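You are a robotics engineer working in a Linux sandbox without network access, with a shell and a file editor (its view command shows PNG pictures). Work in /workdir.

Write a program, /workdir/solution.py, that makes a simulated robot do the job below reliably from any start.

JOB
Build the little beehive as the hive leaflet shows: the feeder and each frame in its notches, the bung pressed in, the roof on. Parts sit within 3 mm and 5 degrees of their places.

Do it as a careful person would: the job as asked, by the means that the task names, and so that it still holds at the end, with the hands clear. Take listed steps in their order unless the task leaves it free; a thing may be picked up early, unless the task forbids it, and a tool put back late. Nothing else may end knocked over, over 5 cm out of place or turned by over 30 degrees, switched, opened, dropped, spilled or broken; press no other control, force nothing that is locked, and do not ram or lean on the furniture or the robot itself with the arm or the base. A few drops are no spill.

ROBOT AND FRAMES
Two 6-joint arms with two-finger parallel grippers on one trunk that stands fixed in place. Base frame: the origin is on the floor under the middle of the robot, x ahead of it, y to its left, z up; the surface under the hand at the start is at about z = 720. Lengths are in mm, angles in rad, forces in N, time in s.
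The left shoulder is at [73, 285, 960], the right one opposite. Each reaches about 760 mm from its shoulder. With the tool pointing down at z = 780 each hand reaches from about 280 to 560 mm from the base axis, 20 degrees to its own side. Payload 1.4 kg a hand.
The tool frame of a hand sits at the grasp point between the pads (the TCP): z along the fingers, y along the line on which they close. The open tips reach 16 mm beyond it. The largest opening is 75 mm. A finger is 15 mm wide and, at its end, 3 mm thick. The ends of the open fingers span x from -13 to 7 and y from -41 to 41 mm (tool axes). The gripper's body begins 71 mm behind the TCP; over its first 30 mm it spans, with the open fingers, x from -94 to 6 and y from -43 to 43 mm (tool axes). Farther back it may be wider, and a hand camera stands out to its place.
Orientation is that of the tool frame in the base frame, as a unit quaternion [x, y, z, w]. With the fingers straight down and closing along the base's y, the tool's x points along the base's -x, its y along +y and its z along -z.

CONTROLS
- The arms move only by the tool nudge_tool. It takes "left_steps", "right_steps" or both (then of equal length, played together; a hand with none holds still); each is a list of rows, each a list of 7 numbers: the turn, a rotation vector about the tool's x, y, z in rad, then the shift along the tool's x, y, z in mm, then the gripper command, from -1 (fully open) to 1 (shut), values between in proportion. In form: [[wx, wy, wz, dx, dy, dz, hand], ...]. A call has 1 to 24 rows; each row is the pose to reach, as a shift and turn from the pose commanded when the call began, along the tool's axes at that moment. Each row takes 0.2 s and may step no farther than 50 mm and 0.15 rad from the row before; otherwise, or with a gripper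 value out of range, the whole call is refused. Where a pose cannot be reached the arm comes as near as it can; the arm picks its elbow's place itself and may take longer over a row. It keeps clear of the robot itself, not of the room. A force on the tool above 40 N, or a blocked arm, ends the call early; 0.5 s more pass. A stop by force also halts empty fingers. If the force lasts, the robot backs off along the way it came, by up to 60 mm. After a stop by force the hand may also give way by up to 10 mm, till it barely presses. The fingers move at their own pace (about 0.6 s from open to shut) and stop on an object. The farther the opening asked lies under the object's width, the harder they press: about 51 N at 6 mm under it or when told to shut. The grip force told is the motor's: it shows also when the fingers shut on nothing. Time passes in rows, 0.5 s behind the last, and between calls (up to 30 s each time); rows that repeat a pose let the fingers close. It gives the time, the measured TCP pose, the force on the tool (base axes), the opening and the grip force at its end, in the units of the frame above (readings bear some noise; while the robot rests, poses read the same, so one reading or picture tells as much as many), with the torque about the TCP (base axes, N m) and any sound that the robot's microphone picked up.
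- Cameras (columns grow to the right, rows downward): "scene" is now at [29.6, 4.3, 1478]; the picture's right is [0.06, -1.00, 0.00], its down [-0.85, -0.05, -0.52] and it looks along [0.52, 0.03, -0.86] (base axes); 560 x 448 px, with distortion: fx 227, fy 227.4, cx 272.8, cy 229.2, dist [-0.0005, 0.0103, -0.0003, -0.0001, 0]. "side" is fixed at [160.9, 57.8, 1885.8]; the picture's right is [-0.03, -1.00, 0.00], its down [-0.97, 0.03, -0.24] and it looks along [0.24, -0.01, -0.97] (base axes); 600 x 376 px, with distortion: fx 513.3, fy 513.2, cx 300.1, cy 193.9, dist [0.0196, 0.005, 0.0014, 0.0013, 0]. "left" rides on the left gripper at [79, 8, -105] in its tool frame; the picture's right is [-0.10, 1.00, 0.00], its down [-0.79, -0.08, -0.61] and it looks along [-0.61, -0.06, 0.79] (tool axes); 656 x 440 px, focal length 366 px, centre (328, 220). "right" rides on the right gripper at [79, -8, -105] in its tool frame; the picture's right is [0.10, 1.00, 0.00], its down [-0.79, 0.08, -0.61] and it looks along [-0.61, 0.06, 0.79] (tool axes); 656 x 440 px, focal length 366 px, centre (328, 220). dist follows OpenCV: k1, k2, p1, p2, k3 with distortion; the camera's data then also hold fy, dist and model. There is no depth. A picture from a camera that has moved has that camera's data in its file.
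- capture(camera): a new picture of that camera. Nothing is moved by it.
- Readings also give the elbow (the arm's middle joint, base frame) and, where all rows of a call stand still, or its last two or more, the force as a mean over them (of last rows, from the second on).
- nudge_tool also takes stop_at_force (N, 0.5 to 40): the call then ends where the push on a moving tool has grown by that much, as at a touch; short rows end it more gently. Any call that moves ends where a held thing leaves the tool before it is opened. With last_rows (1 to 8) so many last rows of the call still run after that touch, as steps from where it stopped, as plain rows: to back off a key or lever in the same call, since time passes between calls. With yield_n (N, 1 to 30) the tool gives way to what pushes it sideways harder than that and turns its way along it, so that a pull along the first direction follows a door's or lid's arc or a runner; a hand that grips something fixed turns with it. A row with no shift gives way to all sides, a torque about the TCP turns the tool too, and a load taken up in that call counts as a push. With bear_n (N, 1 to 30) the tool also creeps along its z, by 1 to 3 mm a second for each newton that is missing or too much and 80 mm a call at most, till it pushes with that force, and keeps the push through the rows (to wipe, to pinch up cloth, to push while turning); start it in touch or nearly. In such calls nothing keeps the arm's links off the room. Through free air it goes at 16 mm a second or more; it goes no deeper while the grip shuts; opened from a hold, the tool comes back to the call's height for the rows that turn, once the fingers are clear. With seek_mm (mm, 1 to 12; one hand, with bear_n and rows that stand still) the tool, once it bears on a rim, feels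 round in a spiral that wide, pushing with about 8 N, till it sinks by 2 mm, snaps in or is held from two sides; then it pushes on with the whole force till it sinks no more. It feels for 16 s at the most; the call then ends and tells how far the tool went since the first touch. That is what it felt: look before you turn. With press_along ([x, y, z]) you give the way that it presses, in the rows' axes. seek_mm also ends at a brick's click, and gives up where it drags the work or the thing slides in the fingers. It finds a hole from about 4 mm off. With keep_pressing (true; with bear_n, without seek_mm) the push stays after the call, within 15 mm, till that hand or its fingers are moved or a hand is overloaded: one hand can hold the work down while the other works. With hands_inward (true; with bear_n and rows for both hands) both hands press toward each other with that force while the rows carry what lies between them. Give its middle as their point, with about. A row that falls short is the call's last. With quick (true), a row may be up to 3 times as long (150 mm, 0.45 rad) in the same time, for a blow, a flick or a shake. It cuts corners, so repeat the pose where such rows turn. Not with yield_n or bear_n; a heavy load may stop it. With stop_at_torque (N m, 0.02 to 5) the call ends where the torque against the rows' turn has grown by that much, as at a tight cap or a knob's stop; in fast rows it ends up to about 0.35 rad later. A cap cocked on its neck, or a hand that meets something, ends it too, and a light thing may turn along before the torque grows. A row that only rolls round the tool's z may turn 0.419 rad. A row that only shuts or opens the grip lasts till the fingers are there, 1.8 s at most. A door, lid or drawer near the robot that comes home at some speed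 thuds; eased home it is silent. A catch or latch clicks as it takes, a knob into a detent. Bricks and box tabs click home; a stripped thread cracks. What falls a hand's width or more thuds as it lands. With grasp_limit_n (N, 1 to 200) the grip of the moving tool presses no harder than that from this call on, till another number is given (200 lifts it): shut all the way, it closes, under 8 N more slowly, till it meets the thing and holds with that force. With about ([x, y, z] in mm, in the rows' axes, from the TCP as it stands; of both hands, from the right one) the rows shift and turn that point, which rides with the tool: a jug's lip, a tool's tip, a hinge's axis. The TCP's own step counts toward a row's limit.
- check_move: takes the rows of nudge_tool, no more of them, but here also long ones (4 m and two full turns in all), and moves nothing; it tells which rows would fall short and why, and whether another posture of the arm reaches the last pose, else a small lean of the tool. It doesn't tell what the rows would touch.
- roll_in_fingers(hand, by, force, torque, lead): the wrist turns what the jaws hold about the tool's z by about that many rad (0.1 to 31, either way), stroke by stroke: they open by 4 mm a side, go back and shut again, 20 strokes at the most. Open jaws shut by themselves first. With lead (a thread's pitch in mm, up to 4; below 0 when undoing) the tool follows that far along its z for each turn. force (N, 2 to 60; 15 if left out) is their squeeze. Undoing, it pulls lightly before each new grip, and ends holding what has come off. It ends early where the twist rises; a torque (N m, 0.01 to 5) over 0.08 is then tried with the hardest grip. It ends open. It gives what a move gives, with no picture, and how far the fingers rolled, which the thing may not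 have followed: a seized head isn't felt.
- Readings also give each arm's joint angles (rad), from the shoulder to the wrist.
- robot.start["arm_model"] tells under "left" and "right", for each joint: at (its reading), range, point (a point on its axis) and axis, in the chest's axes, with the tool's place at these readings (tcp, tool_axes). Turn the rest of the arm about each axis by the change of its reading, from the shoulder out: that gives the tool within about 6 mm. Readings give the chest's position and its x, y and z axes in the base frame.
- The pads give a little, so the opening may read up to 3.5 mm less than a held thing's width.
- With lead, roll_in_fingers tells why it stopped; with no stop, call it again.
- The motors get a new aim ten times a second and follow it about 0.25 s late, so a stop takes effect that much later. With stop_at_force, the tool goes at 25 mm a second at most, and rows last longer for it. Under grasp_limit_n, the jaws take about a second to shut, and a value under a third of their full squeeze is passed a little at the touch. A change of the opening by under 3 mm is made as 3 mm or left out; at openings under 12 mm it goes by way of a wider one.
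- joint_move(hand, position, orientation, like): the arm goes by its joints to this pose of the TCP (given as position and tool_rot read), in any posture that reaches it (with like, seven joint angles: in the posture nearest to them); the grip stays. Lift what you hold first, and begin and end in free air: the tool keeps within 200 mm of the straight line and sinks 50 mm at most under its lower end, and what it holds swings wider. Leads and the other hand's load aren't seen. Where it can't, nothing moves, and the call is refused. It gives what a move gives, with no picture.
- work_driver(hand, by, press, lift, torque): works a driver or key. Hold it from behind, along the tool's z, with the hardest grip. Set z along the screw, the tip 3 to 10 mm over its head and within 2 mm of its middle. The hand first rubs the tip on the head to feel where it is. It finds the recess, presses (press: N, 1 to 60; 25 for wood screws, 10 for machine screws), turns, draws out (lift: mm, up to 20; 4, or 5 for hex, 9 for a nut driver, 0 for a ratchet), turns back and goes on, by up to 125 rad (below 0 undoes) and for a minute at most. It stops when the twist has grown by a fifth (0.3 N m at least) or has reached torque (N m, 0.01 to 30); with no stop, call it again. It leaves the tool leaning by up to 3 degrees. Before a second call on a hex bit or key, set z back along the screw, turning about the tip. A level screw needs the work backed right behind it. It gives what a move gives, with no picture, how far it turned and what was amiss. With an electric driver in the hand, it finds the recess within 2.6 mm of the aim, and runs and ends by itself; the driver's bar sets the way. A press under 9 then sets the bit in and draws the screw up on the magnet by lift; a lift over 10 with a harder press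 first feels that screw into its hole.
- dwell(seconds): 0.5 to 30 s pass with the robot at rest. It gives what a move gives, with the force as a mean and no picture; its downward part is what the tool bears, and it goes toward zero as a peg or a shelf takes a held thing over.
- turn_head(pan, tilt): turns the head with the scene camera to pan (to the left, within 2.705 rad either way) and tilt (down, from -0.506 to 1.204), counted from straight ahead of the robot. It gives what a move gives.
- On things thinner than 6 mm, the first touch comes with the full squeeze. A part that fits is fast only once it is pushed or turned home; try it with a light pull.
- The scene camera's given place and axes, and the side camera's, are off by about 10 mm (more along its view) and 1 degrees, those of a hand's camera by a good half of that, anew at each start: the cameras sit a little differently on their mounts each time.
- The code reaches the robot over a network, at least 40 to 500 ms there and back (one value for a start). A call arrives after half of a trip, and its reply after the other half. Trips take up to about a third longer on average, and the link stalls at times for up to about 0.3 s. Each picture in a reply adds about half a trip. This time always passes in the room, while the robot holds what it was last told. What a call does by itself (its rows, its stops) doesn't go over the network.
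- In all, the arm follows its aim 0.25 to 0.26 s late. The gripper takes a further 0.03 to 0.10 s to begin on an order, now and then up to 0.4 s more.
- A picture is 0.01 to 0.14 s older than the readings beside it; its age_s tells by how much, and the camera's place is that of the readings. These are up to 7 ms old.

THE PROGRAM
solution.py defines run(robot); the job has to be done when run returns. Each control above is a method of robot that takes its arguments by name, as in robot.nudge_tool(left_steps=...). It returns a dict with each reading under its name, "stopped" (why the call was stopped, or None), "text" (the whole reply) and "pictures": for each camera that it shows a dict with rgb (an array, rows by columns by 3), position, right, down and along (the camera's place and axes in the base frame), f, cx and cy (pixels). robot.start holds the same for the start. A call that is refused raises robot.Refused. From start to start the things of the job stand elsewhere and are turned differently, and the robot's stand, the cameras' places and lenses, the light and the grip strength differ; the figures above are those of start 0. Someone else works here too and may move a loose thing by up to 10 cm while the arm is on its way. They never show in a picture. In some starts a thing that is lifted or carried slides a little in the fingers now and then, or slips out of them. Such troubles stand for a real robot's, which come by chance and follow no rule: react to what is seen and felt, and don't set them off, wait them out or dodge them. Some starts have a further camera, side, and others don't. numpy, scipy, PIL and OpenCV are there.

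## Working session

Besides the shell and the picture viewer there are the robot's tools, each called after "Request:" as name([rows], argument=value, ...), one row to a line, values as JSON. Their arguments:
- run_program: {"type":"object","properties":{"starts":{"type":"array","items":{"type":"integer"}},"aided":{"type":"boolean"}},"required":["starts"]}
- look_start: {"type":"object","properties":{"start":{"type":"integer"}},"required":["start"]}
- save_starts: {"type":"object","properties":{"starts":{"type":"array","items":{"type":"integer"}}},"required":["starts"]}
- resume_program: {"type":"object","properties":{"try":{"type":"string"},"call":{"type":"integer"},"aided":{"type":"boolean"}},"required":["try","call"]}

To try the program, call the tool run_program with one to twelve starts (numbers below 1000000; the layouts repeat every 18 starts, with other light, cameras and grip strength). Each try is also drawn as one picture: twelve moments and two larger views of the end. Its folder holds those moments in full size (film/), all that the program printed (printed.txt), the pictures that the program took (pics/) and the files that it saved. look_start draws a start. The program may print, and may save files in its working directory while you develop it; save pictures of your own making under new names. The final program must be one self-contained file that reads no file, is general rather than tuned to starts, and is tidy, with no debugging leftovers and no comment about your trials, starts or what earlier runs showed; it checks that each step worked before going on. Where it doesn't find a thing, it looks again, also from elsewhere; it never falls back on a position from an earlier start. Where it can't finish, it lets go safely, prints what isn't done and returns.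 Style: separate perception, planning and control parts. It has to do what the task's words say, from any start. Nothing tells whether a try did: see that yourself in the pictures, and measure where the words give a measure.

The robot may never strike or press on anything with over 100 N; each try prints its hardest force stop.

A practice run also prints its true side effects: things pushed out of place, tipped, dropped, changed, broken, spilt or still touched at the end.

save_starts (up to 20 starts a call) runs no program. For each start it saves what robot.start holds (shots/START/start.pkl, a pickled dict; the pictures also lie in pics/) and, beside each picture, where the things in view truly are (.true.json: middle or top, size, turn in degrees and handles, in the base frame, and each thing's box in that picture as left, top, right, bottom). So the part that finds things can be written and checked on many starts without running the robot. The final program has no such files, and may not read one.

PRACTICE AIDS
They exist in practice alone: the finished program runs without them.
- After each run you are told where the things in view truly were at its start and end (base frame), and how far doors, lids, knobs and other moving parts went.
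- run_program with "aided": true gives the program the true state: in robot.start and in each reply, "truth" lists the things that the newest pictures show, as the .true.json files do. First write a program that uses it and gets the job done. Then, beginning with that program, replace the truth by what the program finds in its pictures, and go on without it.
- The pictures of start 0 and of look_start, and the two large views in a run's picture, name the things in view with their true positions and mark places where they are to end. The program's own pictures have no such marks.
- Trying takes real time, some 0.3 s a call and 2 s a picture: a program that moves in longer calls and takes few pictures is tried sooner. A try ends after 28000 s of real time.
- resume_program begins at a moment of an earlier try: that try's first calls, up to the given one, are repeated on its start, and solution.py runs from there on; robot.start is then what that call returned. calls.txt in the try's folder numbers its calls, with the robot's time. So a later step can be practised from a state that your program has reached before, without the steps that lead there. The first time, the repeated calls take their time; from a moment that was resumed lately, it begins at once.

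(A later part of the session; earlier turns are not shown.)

```bash
cd /workdir; cat src/a_geometry.py src/b_arm.py src/c_parts.py
```

```text
import collections
import functools
import itertools

import cv2
import numpy as np
from scipy.sparse.csgraph import dijkstra
from scipy.spatial import ConvexHull
from scipy.spatial.transform import Rotation

# ======================================================================================
# Geometry: poses are 4 x 4 matrices in mm, bodies are unions of convex solids
# ======================================================================================

UP = np.array([0.0, 0.0, 1.0])


def pose(position=(0, 0, 0), rotation=None):
    T = np.eye(4)
    T[:3, 3] = position
    if rotation is not None:
        T[:3, :3] = rotation
    return T


def turn(axis, degrees):
    return pose(rotation=Rotation.from_euler(axis, degrees, degrees=True).as_matrix())


def shift(x=0.0, y=0.0, z=0.0):
    return pose((x, y, z))


def inverse(T):
    out = np.zeros_like(T)
    out[..., :3, :3] = np.swapaxes(T[..., :3, :3], -1, -2)
    out[..., :3, 3] = -np.einsum("...ji,...j->...i", T[..., :3, :3], T[..., :3, 3])
    out[..., 3, 3] = 1
    return out


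def apply(T, points):
    return points @ np.swapaxes(T[..., :3, :3], -1, -2) + (T[:3, 3] if T.ndim == 2 else T[..., None, :3, 3])


def from_twist(v):
    """Pose from a shift (mm) and a rotation vector (rad)."""
    return pose(v[:3], cv2.Rodrigues(np.array(v[3:6], float))[0])


def to_twist(T):
    return np.r_[T[:3, 3], Rotation.from_matrix(T[:3, :3]).as_rotvec()]


def skew(v):
    return np.array([[0, -v[2], v[1]], [v[2], 0, -v[0]], [-v[1], v[0], 0]])


def adjoint(T):
    """Maps a small twist in T's own axes to the axes that T is given in."""
    R = T[:3, :3]
    return np.block([[R, skew(T[:3, 3]) @ R], [np.zeros((3, 3)), R]])


def unit(v):
    return v / (np.linalg.norm(v, axis=-1, keepdims=True) + 1e-12)


def yaw_of(T):
    return np.degrees(np.arctan2(T[1, 0] - T[0, 1], T[0, 0] + T[1, 1]))


def tilt_of(T):
    return np.degrees(np.arccos(np.clip(T[2, 2], -1, 1)))


def gap(A, B):
    """Distance (mm) and angle (degrees) between two poses."""
    v = to_twist(inverse(A) @ B)
    return np.linalg.norm(v[:3]), np.degrees(np.linalg.norm(v[3:]))


def blend(A, B, share):
    return A @ from_twist(to_twist(inverse(A) @ B) * share)


class Solid:
    """A convex solid. Its material tells which flush joints show as edges."""

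    def __init__(self, corners, material="wood", smooth=False):
        hull = ConvexHull(np.array(corners, float))
        self.corners = hull.points[hull.vertices]
        self.material, self.smooth = material, smooth
        _, first = np.unique(hull.equations.round(4) + 0.0, axis=0, return_index=True)
        self.planes = hull.equations[first]
        self.edges = []
        for a, (face, others) in enumerate(zip(hull.simplices, hull.neighbors)):
            for k, b in enumerate(others):
                normals = hull.equations[[a, b], :3]
                if a < b and normals[0] @ normals[1] < 0.9999:
                    self.edges.append((*hull.points[np.delete(face, k)], *normals))

    def depth(self, points):
        """Below zero inside; outside it is a lower bound of the distance."""
        return (points @ self.planes[:, :3].T + self.planes[:, 3]).max(-1)


def block(x, y, z, material="wood"):
    return Solid(list(itertools.product(x, y, z)), material)


def loft(*levels, material="wood"):
    """Hull of rectangles, each given as (x range, y range, z)."""
    return Solid([(a, b, z) for x, y, z in levels for a in x for b in y], material)


def lathe(*levels, material="wood", centre=(0, 0), sides=24):
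    """Hull of circles, each given as (radius, z)."""
    angles = np.arange(sides) * 2 * np.pi / sides
    ring = np.c_[np.cos(angles), np.sin(angles)]
    return Solid([(*(centre + r * c), z) for r, z in levels for c in ring], material, smooth=True)


def moved(solids, T):
    return [Solid(apply(T, s.corners), s.material, s.smooth) for s in solids]


def span(a, b, side=1):
    return sorted((a * side, b * side))


class Body:
    """A union of convex solids, with points sampled along its visible edges."""

    def __init__(self, solids, spacing=4.0, lines=()):
        self.solids, self.spacing = solids, spacing
        self.corners = np.vstack([s.corners for s in solids])
        self.low, self.high = self.corners.min(0), self.corners.max(0)
        self.middle = (self.low + self.high) / 2
        self.radius = np.linalg.norm(self.high - self.middle)
        most = max(len(s.planes) for s in solids)
        self.planes = np.stack([np.resize(s.planes, (most, 4)) for s in solids], 1)
        bounds = np.array([(s.corners.min(0), s.corners.max(0)) for s in solids])
        self.box_middles, self.box_halves = bounds.mean(1), (bounds[:, 1] - bounds[:, 0]) / 2
        self.lines = lines
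        if spacing:
            self._sample_edges(spacing, lines)

    def _sample_edges(self, spacing, lines):
        rows = []
        edges = [(*e, s.smooth) for s in self.solids for e in s.edges] + [(*l, False) for l in lines]
        for number, (a, b, n1, n2, smooth) in enumerate(edges):
            a, b = np.array(a, float), np.array(b, float)
            length = np.linalg.norm(b - a)
            count = max(1, round(length / spacing))
            outline_only = smooth and np.dot(n1, n2) > 0.9
            if length > 1.5:
                for t in (np.arange(count) + 0.5) / count:
                    rows.append([*(a + t * (b - a)), *unit(b - a), *n1, *n2, outline_only, number,
                                 number >= len(edges) - len(lines)])
        rows = np.array(rows, float)
        rows = rows[np.sort(np.unique(rows[:, :3].round(1), axis=0, return_index=True)[1])]
        points, along, n1 = rows[:, :3], rows[:, 3:6], rows[:, 6:9]
        angles = (np.arange(24) + 0.5) * np.pi / 12
        ring = points[:, None] + 0.2 * (np.cos(angles)[:, None] * n1[:, None]
                                        + np.sin(angles)[:, None] * np.cross(along, n1)[:, None])
        inside = np.array([s.depth(ring) < 0 for s in self.solids])
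        filled = inside.any(0).sum(1)
        materials = sum(inside[[s.material == m for s in self.solids]].any((0, 2)).astype(int)
                        for m in {s.material for s in self.solids})
        keep = (filled < 24) & ((filled != 12) | (materials > 1) | (rows[:, 12] > 0)) | (rows[:, 14] > 0)
        rows = rows[keep]
        self.points, self.along = rows[:, :3], rows[:, 3:6]
        self.normals = rows[:, 6:12].reshape(-1, 2, 3)
        self.outline_only, self.edge = rows[:, 12] > 0, rows[:, 13].astype(int)

    def keep_edges(self, keep):
        for name in ("points", "along", "normals", "outline_only", "edge"):
            setattr(self, name, getattr(self, name)[keep])

    def distance(self, points, limit):
        """Distance of points from the solids' bounding boxes (below zero inside), no more than limit."""
        out = np.array(np.broadcast_to(limit, len(points)), float)
        near = np.flatnonzero((np.abs(points - self.middle) - (self.high - self.middle)).max(1) < out)
        over = np.abs(points[near, None] - self.box_middles) - self.box_halves
        outside = np.sqrt((np.maximum(over, 0) ** 2).sum(2)) + np.minimum(over.max(2), 0)
        out[near] = np.minimum(out[near], outside.min(1))
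        return out

    def hides(self, points, eye, grow=-0.05, start=0.4):
        """Which of the points the body hides from the eye (all in the body's axes)."""
        rays = eye - points
        length = np.linalg.norm(rays, axis=1)
        rays = rays / length[:, None]
        hidden = np.zeros(len(points), bool)
        with np.errstate(divide="ignore", invalid="ignore"):
            t = (np.array([self.low - grow, self.high + grow])[:, None] - points) / rays
        near = np.maximum(t.min(0).max(1), start) < np.minimum(t.max(0).min(1), length)
        height = self.planes[..., :3] @ points[near].T + self.planes[..., 3:] - grow
        rate = self.planes[..., :3] @ rays[near].T
        t = -height / np.where(np.abs(rate) < 1e-9, 1e-9, rate)
        enter = np.where(rate <= -1e-9, t, start).max(0)
        leave = np.where(rate > -1e-9, t, np.inf).min(0)
        hidden[near] = (np.maximum(enter, start) < np.minimum(leave, length[near])).any(0)
        return hidden

    def visible(self, eye):
        """Indices of the edge points seen from the eye, given in the body's axes."""
        facing = np.einsum("nkj,nj->nk", self.normals, eye - self.points) > 0
        index = np.flatnonzero(~self.outline_only | (facing[:, 0] != facing[:, 1]))
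        return index[~self.hides(self.points[index], eye)]
# ======================================================================================
# The robot: kinematics and shape
# ======================================================================================

SIDE = {"left": 1, "right": -1}
OTHER = {"left": "right", "right": "left"}
DOWN = pose(rotation=np.diag([-1.0, 1.0, -1.0]))
OPEN_WIDTH = 75.0
JOINT_LOW = np.array([-1.9, -1.536, 0.44, -1.536, -1.42, -2.059])
JOINT_HIGH = np.array([1.9, 2.059, 3.054, 1.536, 1.42, 2.059])
JOINT_AXES = (2, 1, 1, 1, 0, 2)
UPPER_ARM, FOREARM, WRIST = 264.0, np.array([-60.0, 0.0, 245.0]), 74.0
STRAIGHT_ELBOW = np.arctan2(-FOREARM[0], FOREARM[2])
TCP_OFFSET, FINGERTIP = np.array([44.0, 0.0, 166.3]), np.array([0.0, 0.0, 15.8])
STIFFNESS = np.array([80.0, 80.0, 80.0, 10.0, 10.0, 10.0])  # N m per rad
FRICTION = np.radians([0.15, 0.3, 0.15, 0.2, 0.2, 0.2])  # how far each joint trails its command
CAMERA_MOUNT = {"left": from_twist(np.r_[79.1, 7.6, -105.0, np.radians([-28.43, -31.35, 91.74])]),
                "right": from_twist(np.r_[79.0, -8.0, -104.3, np.radians([-30.58, -27.72, 81.09])])}


def shoulder(hand):
    return shift(60, 300 * SIDE[hand], 960)


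def hinge(axis, angle):
    T = np.zeros(np.shape(angle) + (4, 4))
    i, j = (axis + 1) % 3, (axis + 2) % 3
    T[..., axis, axis] = T[..., 3, 3] = 1
    T[..., i, i] = T[..., j, j] = np.cos(angle)
    T[..., j, i] = np.sin(angle)
    T[..., i, j] = -np.sin(angle)
    return T


LINK_STEPS = (pose(), shift(x=20), shift(z=UPPER_ARM), pose(FOREARM) @ turn("y", 180), shift(z=-WRIST), pose())


def link_poses(base, q):
    """Poses of the six links and of the tool, for any number of postures."""
    poses = [base]
    for k, (step, axis) in enumerate(zip(LINK_STEPS, JOINT_AXES)):
        poses.append(poses[-1] @ step @ hinge(axis, q[..., k]))
    return np.stack(poses[1:] + [poses[-1] @ DOWN @ pose(TCP_OFFSET)], -3)


def joint_angles(base, tool):
    """Elbow-up postures for tool poses; a pose out of reach gets a straight elbow, which is out of range."""
    wrist = inverse(base) @ tool @ pose(-TCP_OFFSET) @ DOWN
    x, y, z = (wrist[..., k, 3] for k in range(3))
    heading = np.arctan2(y, x)
    M = hinge(2, -heading) @ wrist
    pitch = np.arctan2(M[..., 0, 2], M[..., 2, 2])
    out, up = np.hypot(x, y) - 20 + WRIST * np.sin(pitch), z + WRIST * np.cos(pitch)
    reach, forearm = np.hypot(out, up), np.linalg.norm(FOREARM)
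    bend = np.arccos(np.clip((reach ** 2 - UPPER_ARM ** 2 - forearm ** 2) / (2 * UPPER_ARM * forearm), -1, 1))
    lean = np.arctan2(out, up) - np.arctan2(forearm * np.sin(bend), UPPER_ARM + forearm * np.cos(bend))
    elbow = bend + STRAIGHT_ELBOW
    return np.stack([heading, lean, elbow, pitch - lean - elbow + np.pi, np.arcsin(np.clip(-M[..., 1, 2], -1, 1)),
                     np.arctan2(M[..., 1, 0], M[..., 1, 1])], -1)


def joint_margin(q):
    """How far (rad) postures stay from the joints' limits; for the elbow, 100 mm of spare reach count as 1."""
    spare_reach = 0.645 * ((q[..., 2] - STRAIGHT_ELBOW) ** 2 - (JOINT_LOW[2] - STRAIGHT_ELBOW) ** 2)
    return np.minimum(np.minimum(q - JOINT_LOW, JOINT_HIGH - q).min(-1), spare_reach)


def within_limits(q):
    """The nearest posture that the joints allow; where the elbow has to bend, the hand keeps its direction."""
    return np.clip(q + max(JOINT_LOW[2] - q[2], 0) * np.array([0, -0.49, 1, -0.51, 0, 0]), JOINT_LOW, JOINT_HIGH)


def gravity_torques(poses, load=0.0, load_at=FINGERTIP):
    """Torques (N m) that the weight of the links and of a load (kg, in tool axes) puts on the joints."""
    links = np.array([1, 2, 3, 4, 6, 6])
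    centres = np.array([(0, 0, 132), FOREARM / 2, (0, 0, -37), (0, 0, 0), (-35, 0, -100), load_at], float)
    weights = 9.81e-3 * np.array([1.3, 1.0, 0.45, 0.4, 0.6, load]) * (links >= np.arange(6)[:, None])
    levers = weights @ apply(poses[links], centres[:, None])[:, 0] - weights.sum(1)[:, None] * poses[:6, :3, 3]
    axes = poses[np.arange(6), :3, JOINT_AXES]
    return levers[:, 0] * axes[:, 1] - levers[:, 1] * axes[:, 0]


def sag(q, *load):
    """How far (rad) the joints give way to a load; the motors themselves bear the links."""
    links = link_poses(pose(), q)
    return (gravity_torques(links, *load) - gravity_torques(links)) / STIFFNESS


# A finger's sections from tip to root (z, back and front in x, thickness): as it looks, and the room it needs.
FINGER = np.array([(15.8, -5.4, 5.3, 2.74), (3.2, -16.9, 5.9, 4.47), (-13, -27.6, 6.7, 6.7), (-53.8, -54.7, 8.4, 21.9)])
FINGER_ROOM = np.array([(15.8, -5.4, 5.3, 2.7), (11, -9.8, 5.5, 3.4), (6, -14.3, 5.8, 4.1), (1, -19, 6, 5),
                        (-5, -24.7, 6.3, 6.2), (-13, -32, 6.7, 8), (-21, -39.5, 7, 10.5), (-29, -47.5, 7.4, 13.2),
                        (-37, -57, 7.7, 16), (-45, -70, 8, 19), (-54, -85, 8.4, 22)])
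# Rounded bars of the arm: link (6 is the tool), the two ends, radius.
ARM_BARS = ((1, (0, 0, 150), (0, 0, 264), 46), (2, (0, 0, 0), (-60, 0, 60), 46), (2, (-60, 0, 60), (-60, 0, 245), 42),
            (3, (0, 0, 0), (0, 0, -74), 42), (3, (0, 0, -74), (70, 0, -74), 36),
            (6, (-44, 0, -115), (-44, 0, -190), 33), (6, (-83, 0, -100), (-83, 0, -105), 17),
            (6, (-16, 0, -128), (75, 0, -128), 11), (6, (85, -8, -122), (85, 8, -122), 19))


def finger_solids(width, sections):
    return [loft(*[((back, front), span(width / 2, width / 2 + thick, side), z) for z, back, front, thick in pair])
            for side in (1, -1) for pair in zip(sections, sections[1:])]


@functools.lru_cache(maxsize=None)
def finger_outline(width):
    """The fingers as their own camera sees them."""
    body = Body(finger_solids(width, FINGER), 1.5)
    x, y, z = body.points.T
    joint = np.isclose(z[:, None], FINGER[1:, 0]).any(1)
    body.keep_edges((z > -50) & ~joint & ~((np.abs(y) < width / 2 + 0.01) & (x > 3) & (z < 15.7)))
    body.outline_only[:] = True
    return body


@functools.lru_cache(maxsize=None)
def gripper_body(width):
    roots = [block((-98, 8), span(width / 2, width / 2 + 23, side), (-70, -54)) for side in (1, -1)]
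    return Body(finger_solids(width, FINGER_ROOM) + roots + [block((-98, 8), (-43, 43), (-95, -62))], 0)


LINK_BODIES = [(link, Body([block(*np.c_[np.minimum(a, b) - 0.9 * r, np.maximum(a, b) + 0.9 * r])], 0))
               for link, a, b, r in ARM_BARS]


@functools.lru_cache(maxsize=None)
def arm_balls(width):
    """Balls that fill an arm: rows of link, centre and radius."""
    balls = [(link, *centre, r) for link, a, b, r in ARM_BARS
             for centre in np.linspace(a, b, 2 + int(np.linalg.norm(np.subtract(a, b)) / r))]
    balls += [(6, x, y, -80, 17) for x in np.linspace(-85, -5, 5) for y in (-30, 0, 30)]
    for side in (1, -1):
        balls += [(6, x, side * (width / 2 + 11), -64, 13) for x in np.linspace(-88, -2, 7)]
        for z, back, front, thick in FINGER_ROOM:
            balls += [(6, x, side * (width / 2 + y), z, 0) for y in np.linspace(0, thick, 2 + int(thick / 8))
                      for x in np.linspace(back, front, 2 + int((front - back) / 9)) if y in (0, thick) or x in (back, front)]
    return np.array(balls)
# ======================================================================================
# The parts: shapes, ways to grip them, ways they can lie. Axes: x away from the robot,
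# y along the hive to the left, z up, as the part sits in the finished hive.
# ======================================================================================

TABLE, BOARD = 720.0, 730.0
NOTCHES = 85.0 - 34 * np.arange(6)
DECK, LEDGE, BOX_HEIGHT, RACK_LEDGE = 30.0, 92.0, 105.0, 76.0
CROWN_THICKNESS, CROWN_HEIGHT, HOLE = 8.0, 26.0, (0.0, -82.0)
PLUG_LENGTH, ROOF_DEPTH = 7.0, 36.0
X, Y = np.array([1.0, 0.0, 0.0]), np.array([0.0, 1.0, 0.0])
BOTH = (1, -1)
HALF_TURN = (pose(), turn("z", 180))


class Grasp:
    """A tool pose in the part's axes, with the part's width there, the opening to come with, and how far
    before it the fingers may first meet the part. Fingers that come askew turn the part as they shut."""

    def __init__(self, T, width, opening, cost, depth=20.0, askew=0):
        self.T, self.width, self.opening, self.cost, self.depth = T, width, opening, cost, depth
        self.askew, self.coming = askew, turn("z", askew) @ T

    def turned(self, degrees):
        return Grasp(self.T, self.width, OPEN_WIDTH, self.cost, self.depth + 10, degrees) if degrees else self


def pinches(tip, across, down, width, pitches, shifts=(0,), room=8.0, cost=0.0, shift_cost=0.02, depth=20.0):
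    """Grasps that close along `across`, with the fingertips as far `down` as the point `tip`."""
    grasps = []
    for sign, pitch, offset in itertools.product(BOTH, pitches, shifts):
        upright = pose(tip, np.c_[np.cross(sign * across, down), sign * across, down])
        s, c = np.sin(np.radians(pitch)), np.cos(np.radians(pitch))
        lowest = max(z * c + x * s for z, back, front, _ in FINGER[:2] for x in (back, front))
        T = upright @ shift(offset + 8 * s, 0, -lowest) @ turn("y", -pitch)
        grasps.append(Grasp(T, width, min(OPEN_WIDTH, width + 2 * room),
                            cost + (pitch / 60) ** 2 + shift_cost * abs(offset), min(depth / c, 45.0)))
    return grasps


class Part:
    """A part's shape and what can be done with it. In the `alike` poses it is the same, in the `lookalikes` it only
    seems so. It may lie askew by `wobble` degrees. The `hooks` are spots on either side of its handle."""

    def __init__(self, solids, mass=0.0, grasps=(), rests=(pose(),), alike=(pose(),), spacing=4.0, lines=(),
                 wobble=3.0, lookalikes=(), hooks=()):
        self.body = Body(solids, spacing, lines)
        self.mass, self.grasps, self.alike, self.wobble = mass, list(grasps), alike, wobble
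        self.lookalikes, self.hooks = lookalikes, np.array(hooks)
        self.rests = [shift(z=-apply(T, self.body.corners)[:, 2].min()) @ T for T in rests]
        skin, self.patches = [], []
        for solid, middle, half in zip(solids, self.body.box_middles, self.body.box_halves):
            grid = np.array(list(itertools.product(*[np.linspace(-1, 1, 2 + int(h / 10)) for h in half])))
            skin.append(middle + half * grid[np.abs(grid).max(1) == 1])
            for axis, side, a, b in itertools.product(range(3), BOTH, (-0.6, 0, 0.6), (-0.5, 0.5)):
                if solid.material in COLOURS and np.prod(half) / half[axis] > 100:
                    point = middle + half * np.roll([side, a, b], axis) + 0.2 * side * np.eye(3)[axis]
                    self.patches.append((point, solid.material))
        skin = np.vstack(skin)
        self.skin = skin[np.unique((skin / 7).round(), axis=0, return_index=True)[1]]


COLOURS = ("paint", "metal", "comb")


def tooth(x, y, z, material):
    """One of the bevelled teeth between two notches."""
    return loft((x, (y - 7.25, y + 7.25), z), (x, (y - 7.25, y + 7.25), z + 4.8), (x, (y - 4.4, y + 4.4), z + 9.1),
                material=material)


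def make_floor():
    def rim(x, y, top_x, top_y):
        return loft((x, y, DECK), (x, y, 33.6), (top_x, top_y, 38))

    long = (-123.1, 123.1)
    solids = [block((-77.6, 77.6), (-130.5, 130.5), (20.5, DECK)), rim((67.5, 77.5), long, (70.2, 77.5), long),
              block((-115.7, -77.7), (-59.6, 59.6), (18.8, 28.5), "landing")]
    for s in BOTH:
        solids += [rim((-77.5, 77.5), span(123.1, 133, s), (-77.5, 77.5), span(125.8, 133, s)),
                   rim((-77.5, -67.5), span(49.9, 123.1, s), (-77.5, -70.2), span(49.9, 123.1, s)),
                   block((-76.9, 76.9), span(83.6, 113.5, s), (0, 20.5))]
    return Part(solids, wobble=0.1, lookalikes=HALF_TURN[1:])


def make_box():
    inner, top = (-108.3, 108.3), BOX_HEIGHT
    solids = [block((52.6, 66.5), inner, (0, LEDGE), "paint"), block((-66.5, -52.6), inner, (12, LEDGE), "paint"),
              block((-66.8, -66.5), (-96, -66), (46.5, 76.5), "paper")]
    grasps = []
    for s in BOTH:
        post, plate = span(34.2, 43.2, s), span(27.2, 43.2, s)
        solids += [block((-66.5, 66.5), span(108.3, 122, s), (0, top), "paint"),
                   block(span(60.6, 66.5, s), inner, (LEDGE, top), "paint"),
                   block((-66.5, -52.6), span(25, 108.3, s), (0, 12), "paint"),
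                   loft(((-72, -66.5), post, 0), ((-72, -66.5), post, 40), ((-72, -66.5), span(35.7, 41.7, s), 44.6),
                        material="tin"),
                   loft(((-74.5, -72), plate, 0), ((-74.5, -72), plate, 39), ((-74.5, -73.5), plate, 44.7),
                        material="tin")]
        solids += [tooth(span(52.6, 60.6, s), 34 * k, LEDGE, "tin") for k in range(-3, 4)]
        grasps += pinches((59.55 * s, 0, 60), X, -UP, 13.9, range(-24, 49, 12), (0, -15, 15), room=14,
                          shift_cost=0.04, depth=45)
        grasps += pinches((0, 115.15 * s, 60), Y, -UP, 13.7, range(0, 49, 12), room=14, cost=2.0, depth=45)
    return Part(solids, 0.35, grasps, lookalikes=HALF_TURN[1:])


def top_bar_grasps(body_width):
    """The grasps that frames and feeder share: by the bar, by the body, and by the ends of the bar."""
    grasps = pinches((0, 0, -9), Y, -UP, 18, range(-10, 71, 10), (0, 20, -20, 34, -34), room=4.5)
    grasps += pinches((0, 0, -48), Y, UP, body_width, (0, 30), cost=0.5)
    for s in BOTH:
        grasps += pinches((26 * s, 0, -42), Y, -s * X, body_width, (-30, 0, 30), cost=0.5)
    return grasps


def frame_solids():
    return [block((-59.3, 59.3), (-9, 9), (0, 10.3), "bar"), block((-41.4, 41.4), (-7.9, 7.9), (-70.3, -63.2)),
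            block((-41.4, 41.4), (-6, 6), (-63.2, 0), "comb"),
            *[block(span(41.4, 47.4, s), (-7.9, 7.9), (-70.3, 0)) for s in BOTH]]


def make_frame():
    grasps = top_bar_grasps(15.8)
    for s, end in itertools.product(BOTH, BOTH):
        grasps += pinches((56.5 * end, -5 * s, 5.15), UP, -s * Y, 10.3, (0,), room=6, cost=1.5)
    return Part(frame_solids(), 0.04, grasps, (pose(), turn("x", 90)), HALF_TURN, 3.0)


def make_feeder():
    solids = [block((-59.3, 59.3), (-9.1, 9.1), (0, 10.3)), block((-46.6, 46.6), (-11.6, 11.6), (-70.3, -15.5), "paint"),
              *[block(span(42, 45, s), (-7.7, 7.7), (-15.5, 0), "paint") for s in BOTH]]
    grasps = top_bar_grasps(23.2)
    for s in BOTH:
        grasps += pinches((0, -7 * s, 5.15), UP, -s * Y, 10.3, (-15, 0, 15, 30), (0, 15, -15), room=5, cost=0.7)
    label = [((40 * s, -9.1, 10.3), (40 * s, 9.1, 10.3), UP, UP) for s in BOTH]
    part = Part(solids, 0.05, grasps, (pose(), turn("x", 90)), HALF_TURN, 3.0, label)
    part.patches += [(np.array([x, 0, 10.5]), "paint") for x in np.linspace(-32, 32, 8)]
    return part


def rack_solids():
    solids = [block((-68, 227), (-197.5, 106.5), (-10, 0), "board"), block((-66, 9), (-156.7, -150.9), (0, 21)),
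              block((-66, 9), (-167.9, -162.1), (0, 21))]
    for s in BOTH:
        x = span(52.2, 62.5, s)
        solids += [block(x, (-106.5, 106.5), (65.7, RACK_LEDGE), "rail")]
        solids += [tooth(x, y, RACK_LEDGE, "wood") for y in (-101.5, -68, -34, 0, 34, 68, 101.5)]
        solids += [block(span(53.4, 62, s), span(98.6, 107, t), (0, 65.7)) for t in BOTH]
    return solids


def make_full_rack():
    solids = rack_solids()[1:]
    for y in NOTCHES[:5]:
        solids += moved(frame_solids(), shift(0, y, RACK_LEDGE))
    return Part(solids, wobble=0.2, lookalikes=[shift(0, 34) @ turn("z", 180)])


def make_slide():
    plate = (0, 4.1)
    solids = [loft((plate, (-30.8, 30.8), 0), (plate, (-33, 33), 2.2), (plate, (-33, 33), 75.7), material="metal"),
              block((-19, 0), (-8.6, 8.6), (57.3, 75.3))]
    slots = [((0, y + 2.1 * s, 5), (0, y + 2.1 * s, 12), -X, -X) for y in 7.6 * (np.arange(6) - 2.5) for s in BOTH]
    grasps = pinches((-2.5, 0, 66), Y, X, 18, range(-60, 61, 15), room=9) + pinches((-5, 0, 67), Y, X, 18, (-65,), room=9)
    grasps += pinches((-2.5, 0, 66), UP, X, 18, (-30, 0, 30), room=9, cost=0.5)
    for z, deep, cost in ((12, 1.5, 3.0), (20, 4, 1.0), (28, 6, 0.3), (38, 6, 0.0), (50, 6, 0.2), (62, 6, 0.5), (70, 6, 1.0)):
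        grasps += pinches((-deep, 0, z), Y, -X, 66, range(-45, 61, 15), cost=cost)
    rests = (turn("y", -71), turn("y", -90), turn("y", 90))
    turned = [shift(2, 0, 38) @ T @ shift(-2, 0, -38) for T in (turn("x", 180), turn("y", 180), turn("z", 180))]
    return Part(solids, 0.06, grasps, rests, spacing=2.0, lines=slots, wobble=9.0, lookalikes=turned)


def make_crown():
    t = CROWN_THICKNESS
    solids = [block((-66.2, 66.2), (-122, 122), (0, t), "ply"),
              *[block((-65.7, 65.7), (y - 6.7, y + 6.7), (t, 25.3)) for y in (-115, 0, 115)]]
    angles = np.linspace(0, 2 * np.pi, 25)
    ring = np.c_[HOLE[0] + 13 * np.cos(angles), HOLE[1] + 13 * np.sin(angles), np.full(25, t)]
    grasps = pinches((0, 0, t + 2.5), Y, -UP, 13.4, range(-30, 71, 10), (0, 15, -15, 30, -30, 45, -45), room=12,
                     shift_cost=0.04)
    return Part(solids, 0.15, grasps, lines=[(a, b, UP, UP) for a, b in zip(ring, ring[1:])], lookalikes=HALF_TURN[1:])


def make_bung():
    solids = [lathe((16.2, PLUG_LENGTH), (16.2, 22), (14.7, 23.5)), lathe((10.3, 0), (11.8, 1.5), (11.8, PLUG_LENGTH))]
    turns = [turn("z", a) for a in range(0, 360, 15)]
    pitches = (-27, -15, 0, 20, 35, 45, 55)
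    grasps = [grasp for T in turns[:12] for grasp in pinches((0, 0, 10.5), T[:3, 1], -UP, 31.5, pitches, room=6)]
    return Part(solids, 0.005, grasps, alike=turns, spacing=2.0)


def make_roof():
    solids = [block((-76.7, 76.7), (-132.5, 132.5), (36.8, 46), "metal"), block((-75.2, 75.2), (-131, 131), (0, 36.8)),
              block((-7.6, 7.6), (-38.5, 38.5), (46, 66.5))]
    grasps = pinches((0, 0, 48), X, -UP, 15.6, range(-35, 86, 10), (0, 12, -12, 24, -24, 34, -34), room=12,
                     shift_cost=0.08)
    for s in BOTH:
        grasps += pinches((-69.7 * s, 0, 23), UP, s * X, 46, (-30, -15, 0, 15, 30, 45), (0, 20, -20), cost=3.0, depth=14)
    return Part(solids, 0.3, grasps, alike=HALF_TURN, hooks=[(38.0 * s, 0, 46) for s in BOTH])


PARTS = {"floor": make_floor(), "box": make_box(), "slide": make_slide(), "feeder": make_feeder(),
         "frame": make_frame(), "crown": make_crown(), "bung": make_bung(), "roof": make_roof(),
         "rack": Part(rack_solids()), "stock": make_full_rack()}
FRAMES = [f"frame {k}" for k in range(1, 6)]


def part_of(name):
    return PARTS[name.split()[0]]


class Seat:
    """A part's place on its base, and its way there as offsets from that place: first where it waits, then where
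    it is lined up to within the play, then the steps by which it feels its way in. A deep part first passes the
    lead-in. It counts as seated when it is seen within so far beside its place, no higher than SEATED and turned
    no more than given; a tight fit stands proud till it is pressed, and a loose one has nothing to guide it.
    The other hand's camera looks at the height `watched`."""

    def __init__(self, base, place, way, play, lead_in=(), watched=0.0, within=4.0, proud=0.0, turned=4.0, loose=False):
        self.base, self.place, self.play, self.watched = base, place, play, watched
        self.proud, self.loose = proud, loose
        self.lead_in, (self.hover, self.entry, *self.steps) = lead_in, way
        self.limits = np.array([within, SEATED + proud, turned])


def heights(*values):
    return [shift(z=value) for value in values]


SEATED = 2.6
ALONG_THE_WALL = [shift(-16, 0, 60), shift(-5, 0, 52), *[shift(0.7, 0, z) @ turn("y", -1.5) for z in (50, 37)],
                  *heights(18, -2)]
# A top bar's far end is dipped into its notch and pushed against the wall; then the near end has room.
FAR_END_FIRST = [shift(x, 0, z) @ turn("y", tilt) for x, z, tilt in
                 ((0, 98, 0), (-2, 19, 2), (-2, 10.5, 2), (4.5, 10, 3.5), (4.5, 3, 1), (1, -2, 0))]

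# The steps of the leaflet, in their order.
SEATS = {"box": Seat("floor", shift(z=DECK), heights(30, 13, -1), 1.3),
         "slide": Seat("box", shift(x=-71.2), ALONG_THE_WALL, 1.5, watched=50),
         **{name: Seat("box", shift(0, y, LEDGE), FAR_END_FIRST, 1.2, heights(58), within=8.0)
            for name, y in zip(["feeder", *FRAMES], np.roll(NOTCHES, 1))},
         "crown": Seat("box", shift(z=BOX_HEIGHT), heights(22, 4, -1.5), 1.0, within=2.0, loose=True),
         "bung": Seat("crown", shift(*HOLE, CROWN_THICKNESS - PLUG_LENGTH), heights(34, 11, 0), 1.0,
                      proud=1.5, turned=360.0),
         "roof": Seat("box", shift(z=BOX_HEIGHT + CROWN_HEIGHT - ROOF_DEPTH), heights(58, 41, 28, 14, 3, -2), 1.3)}
```

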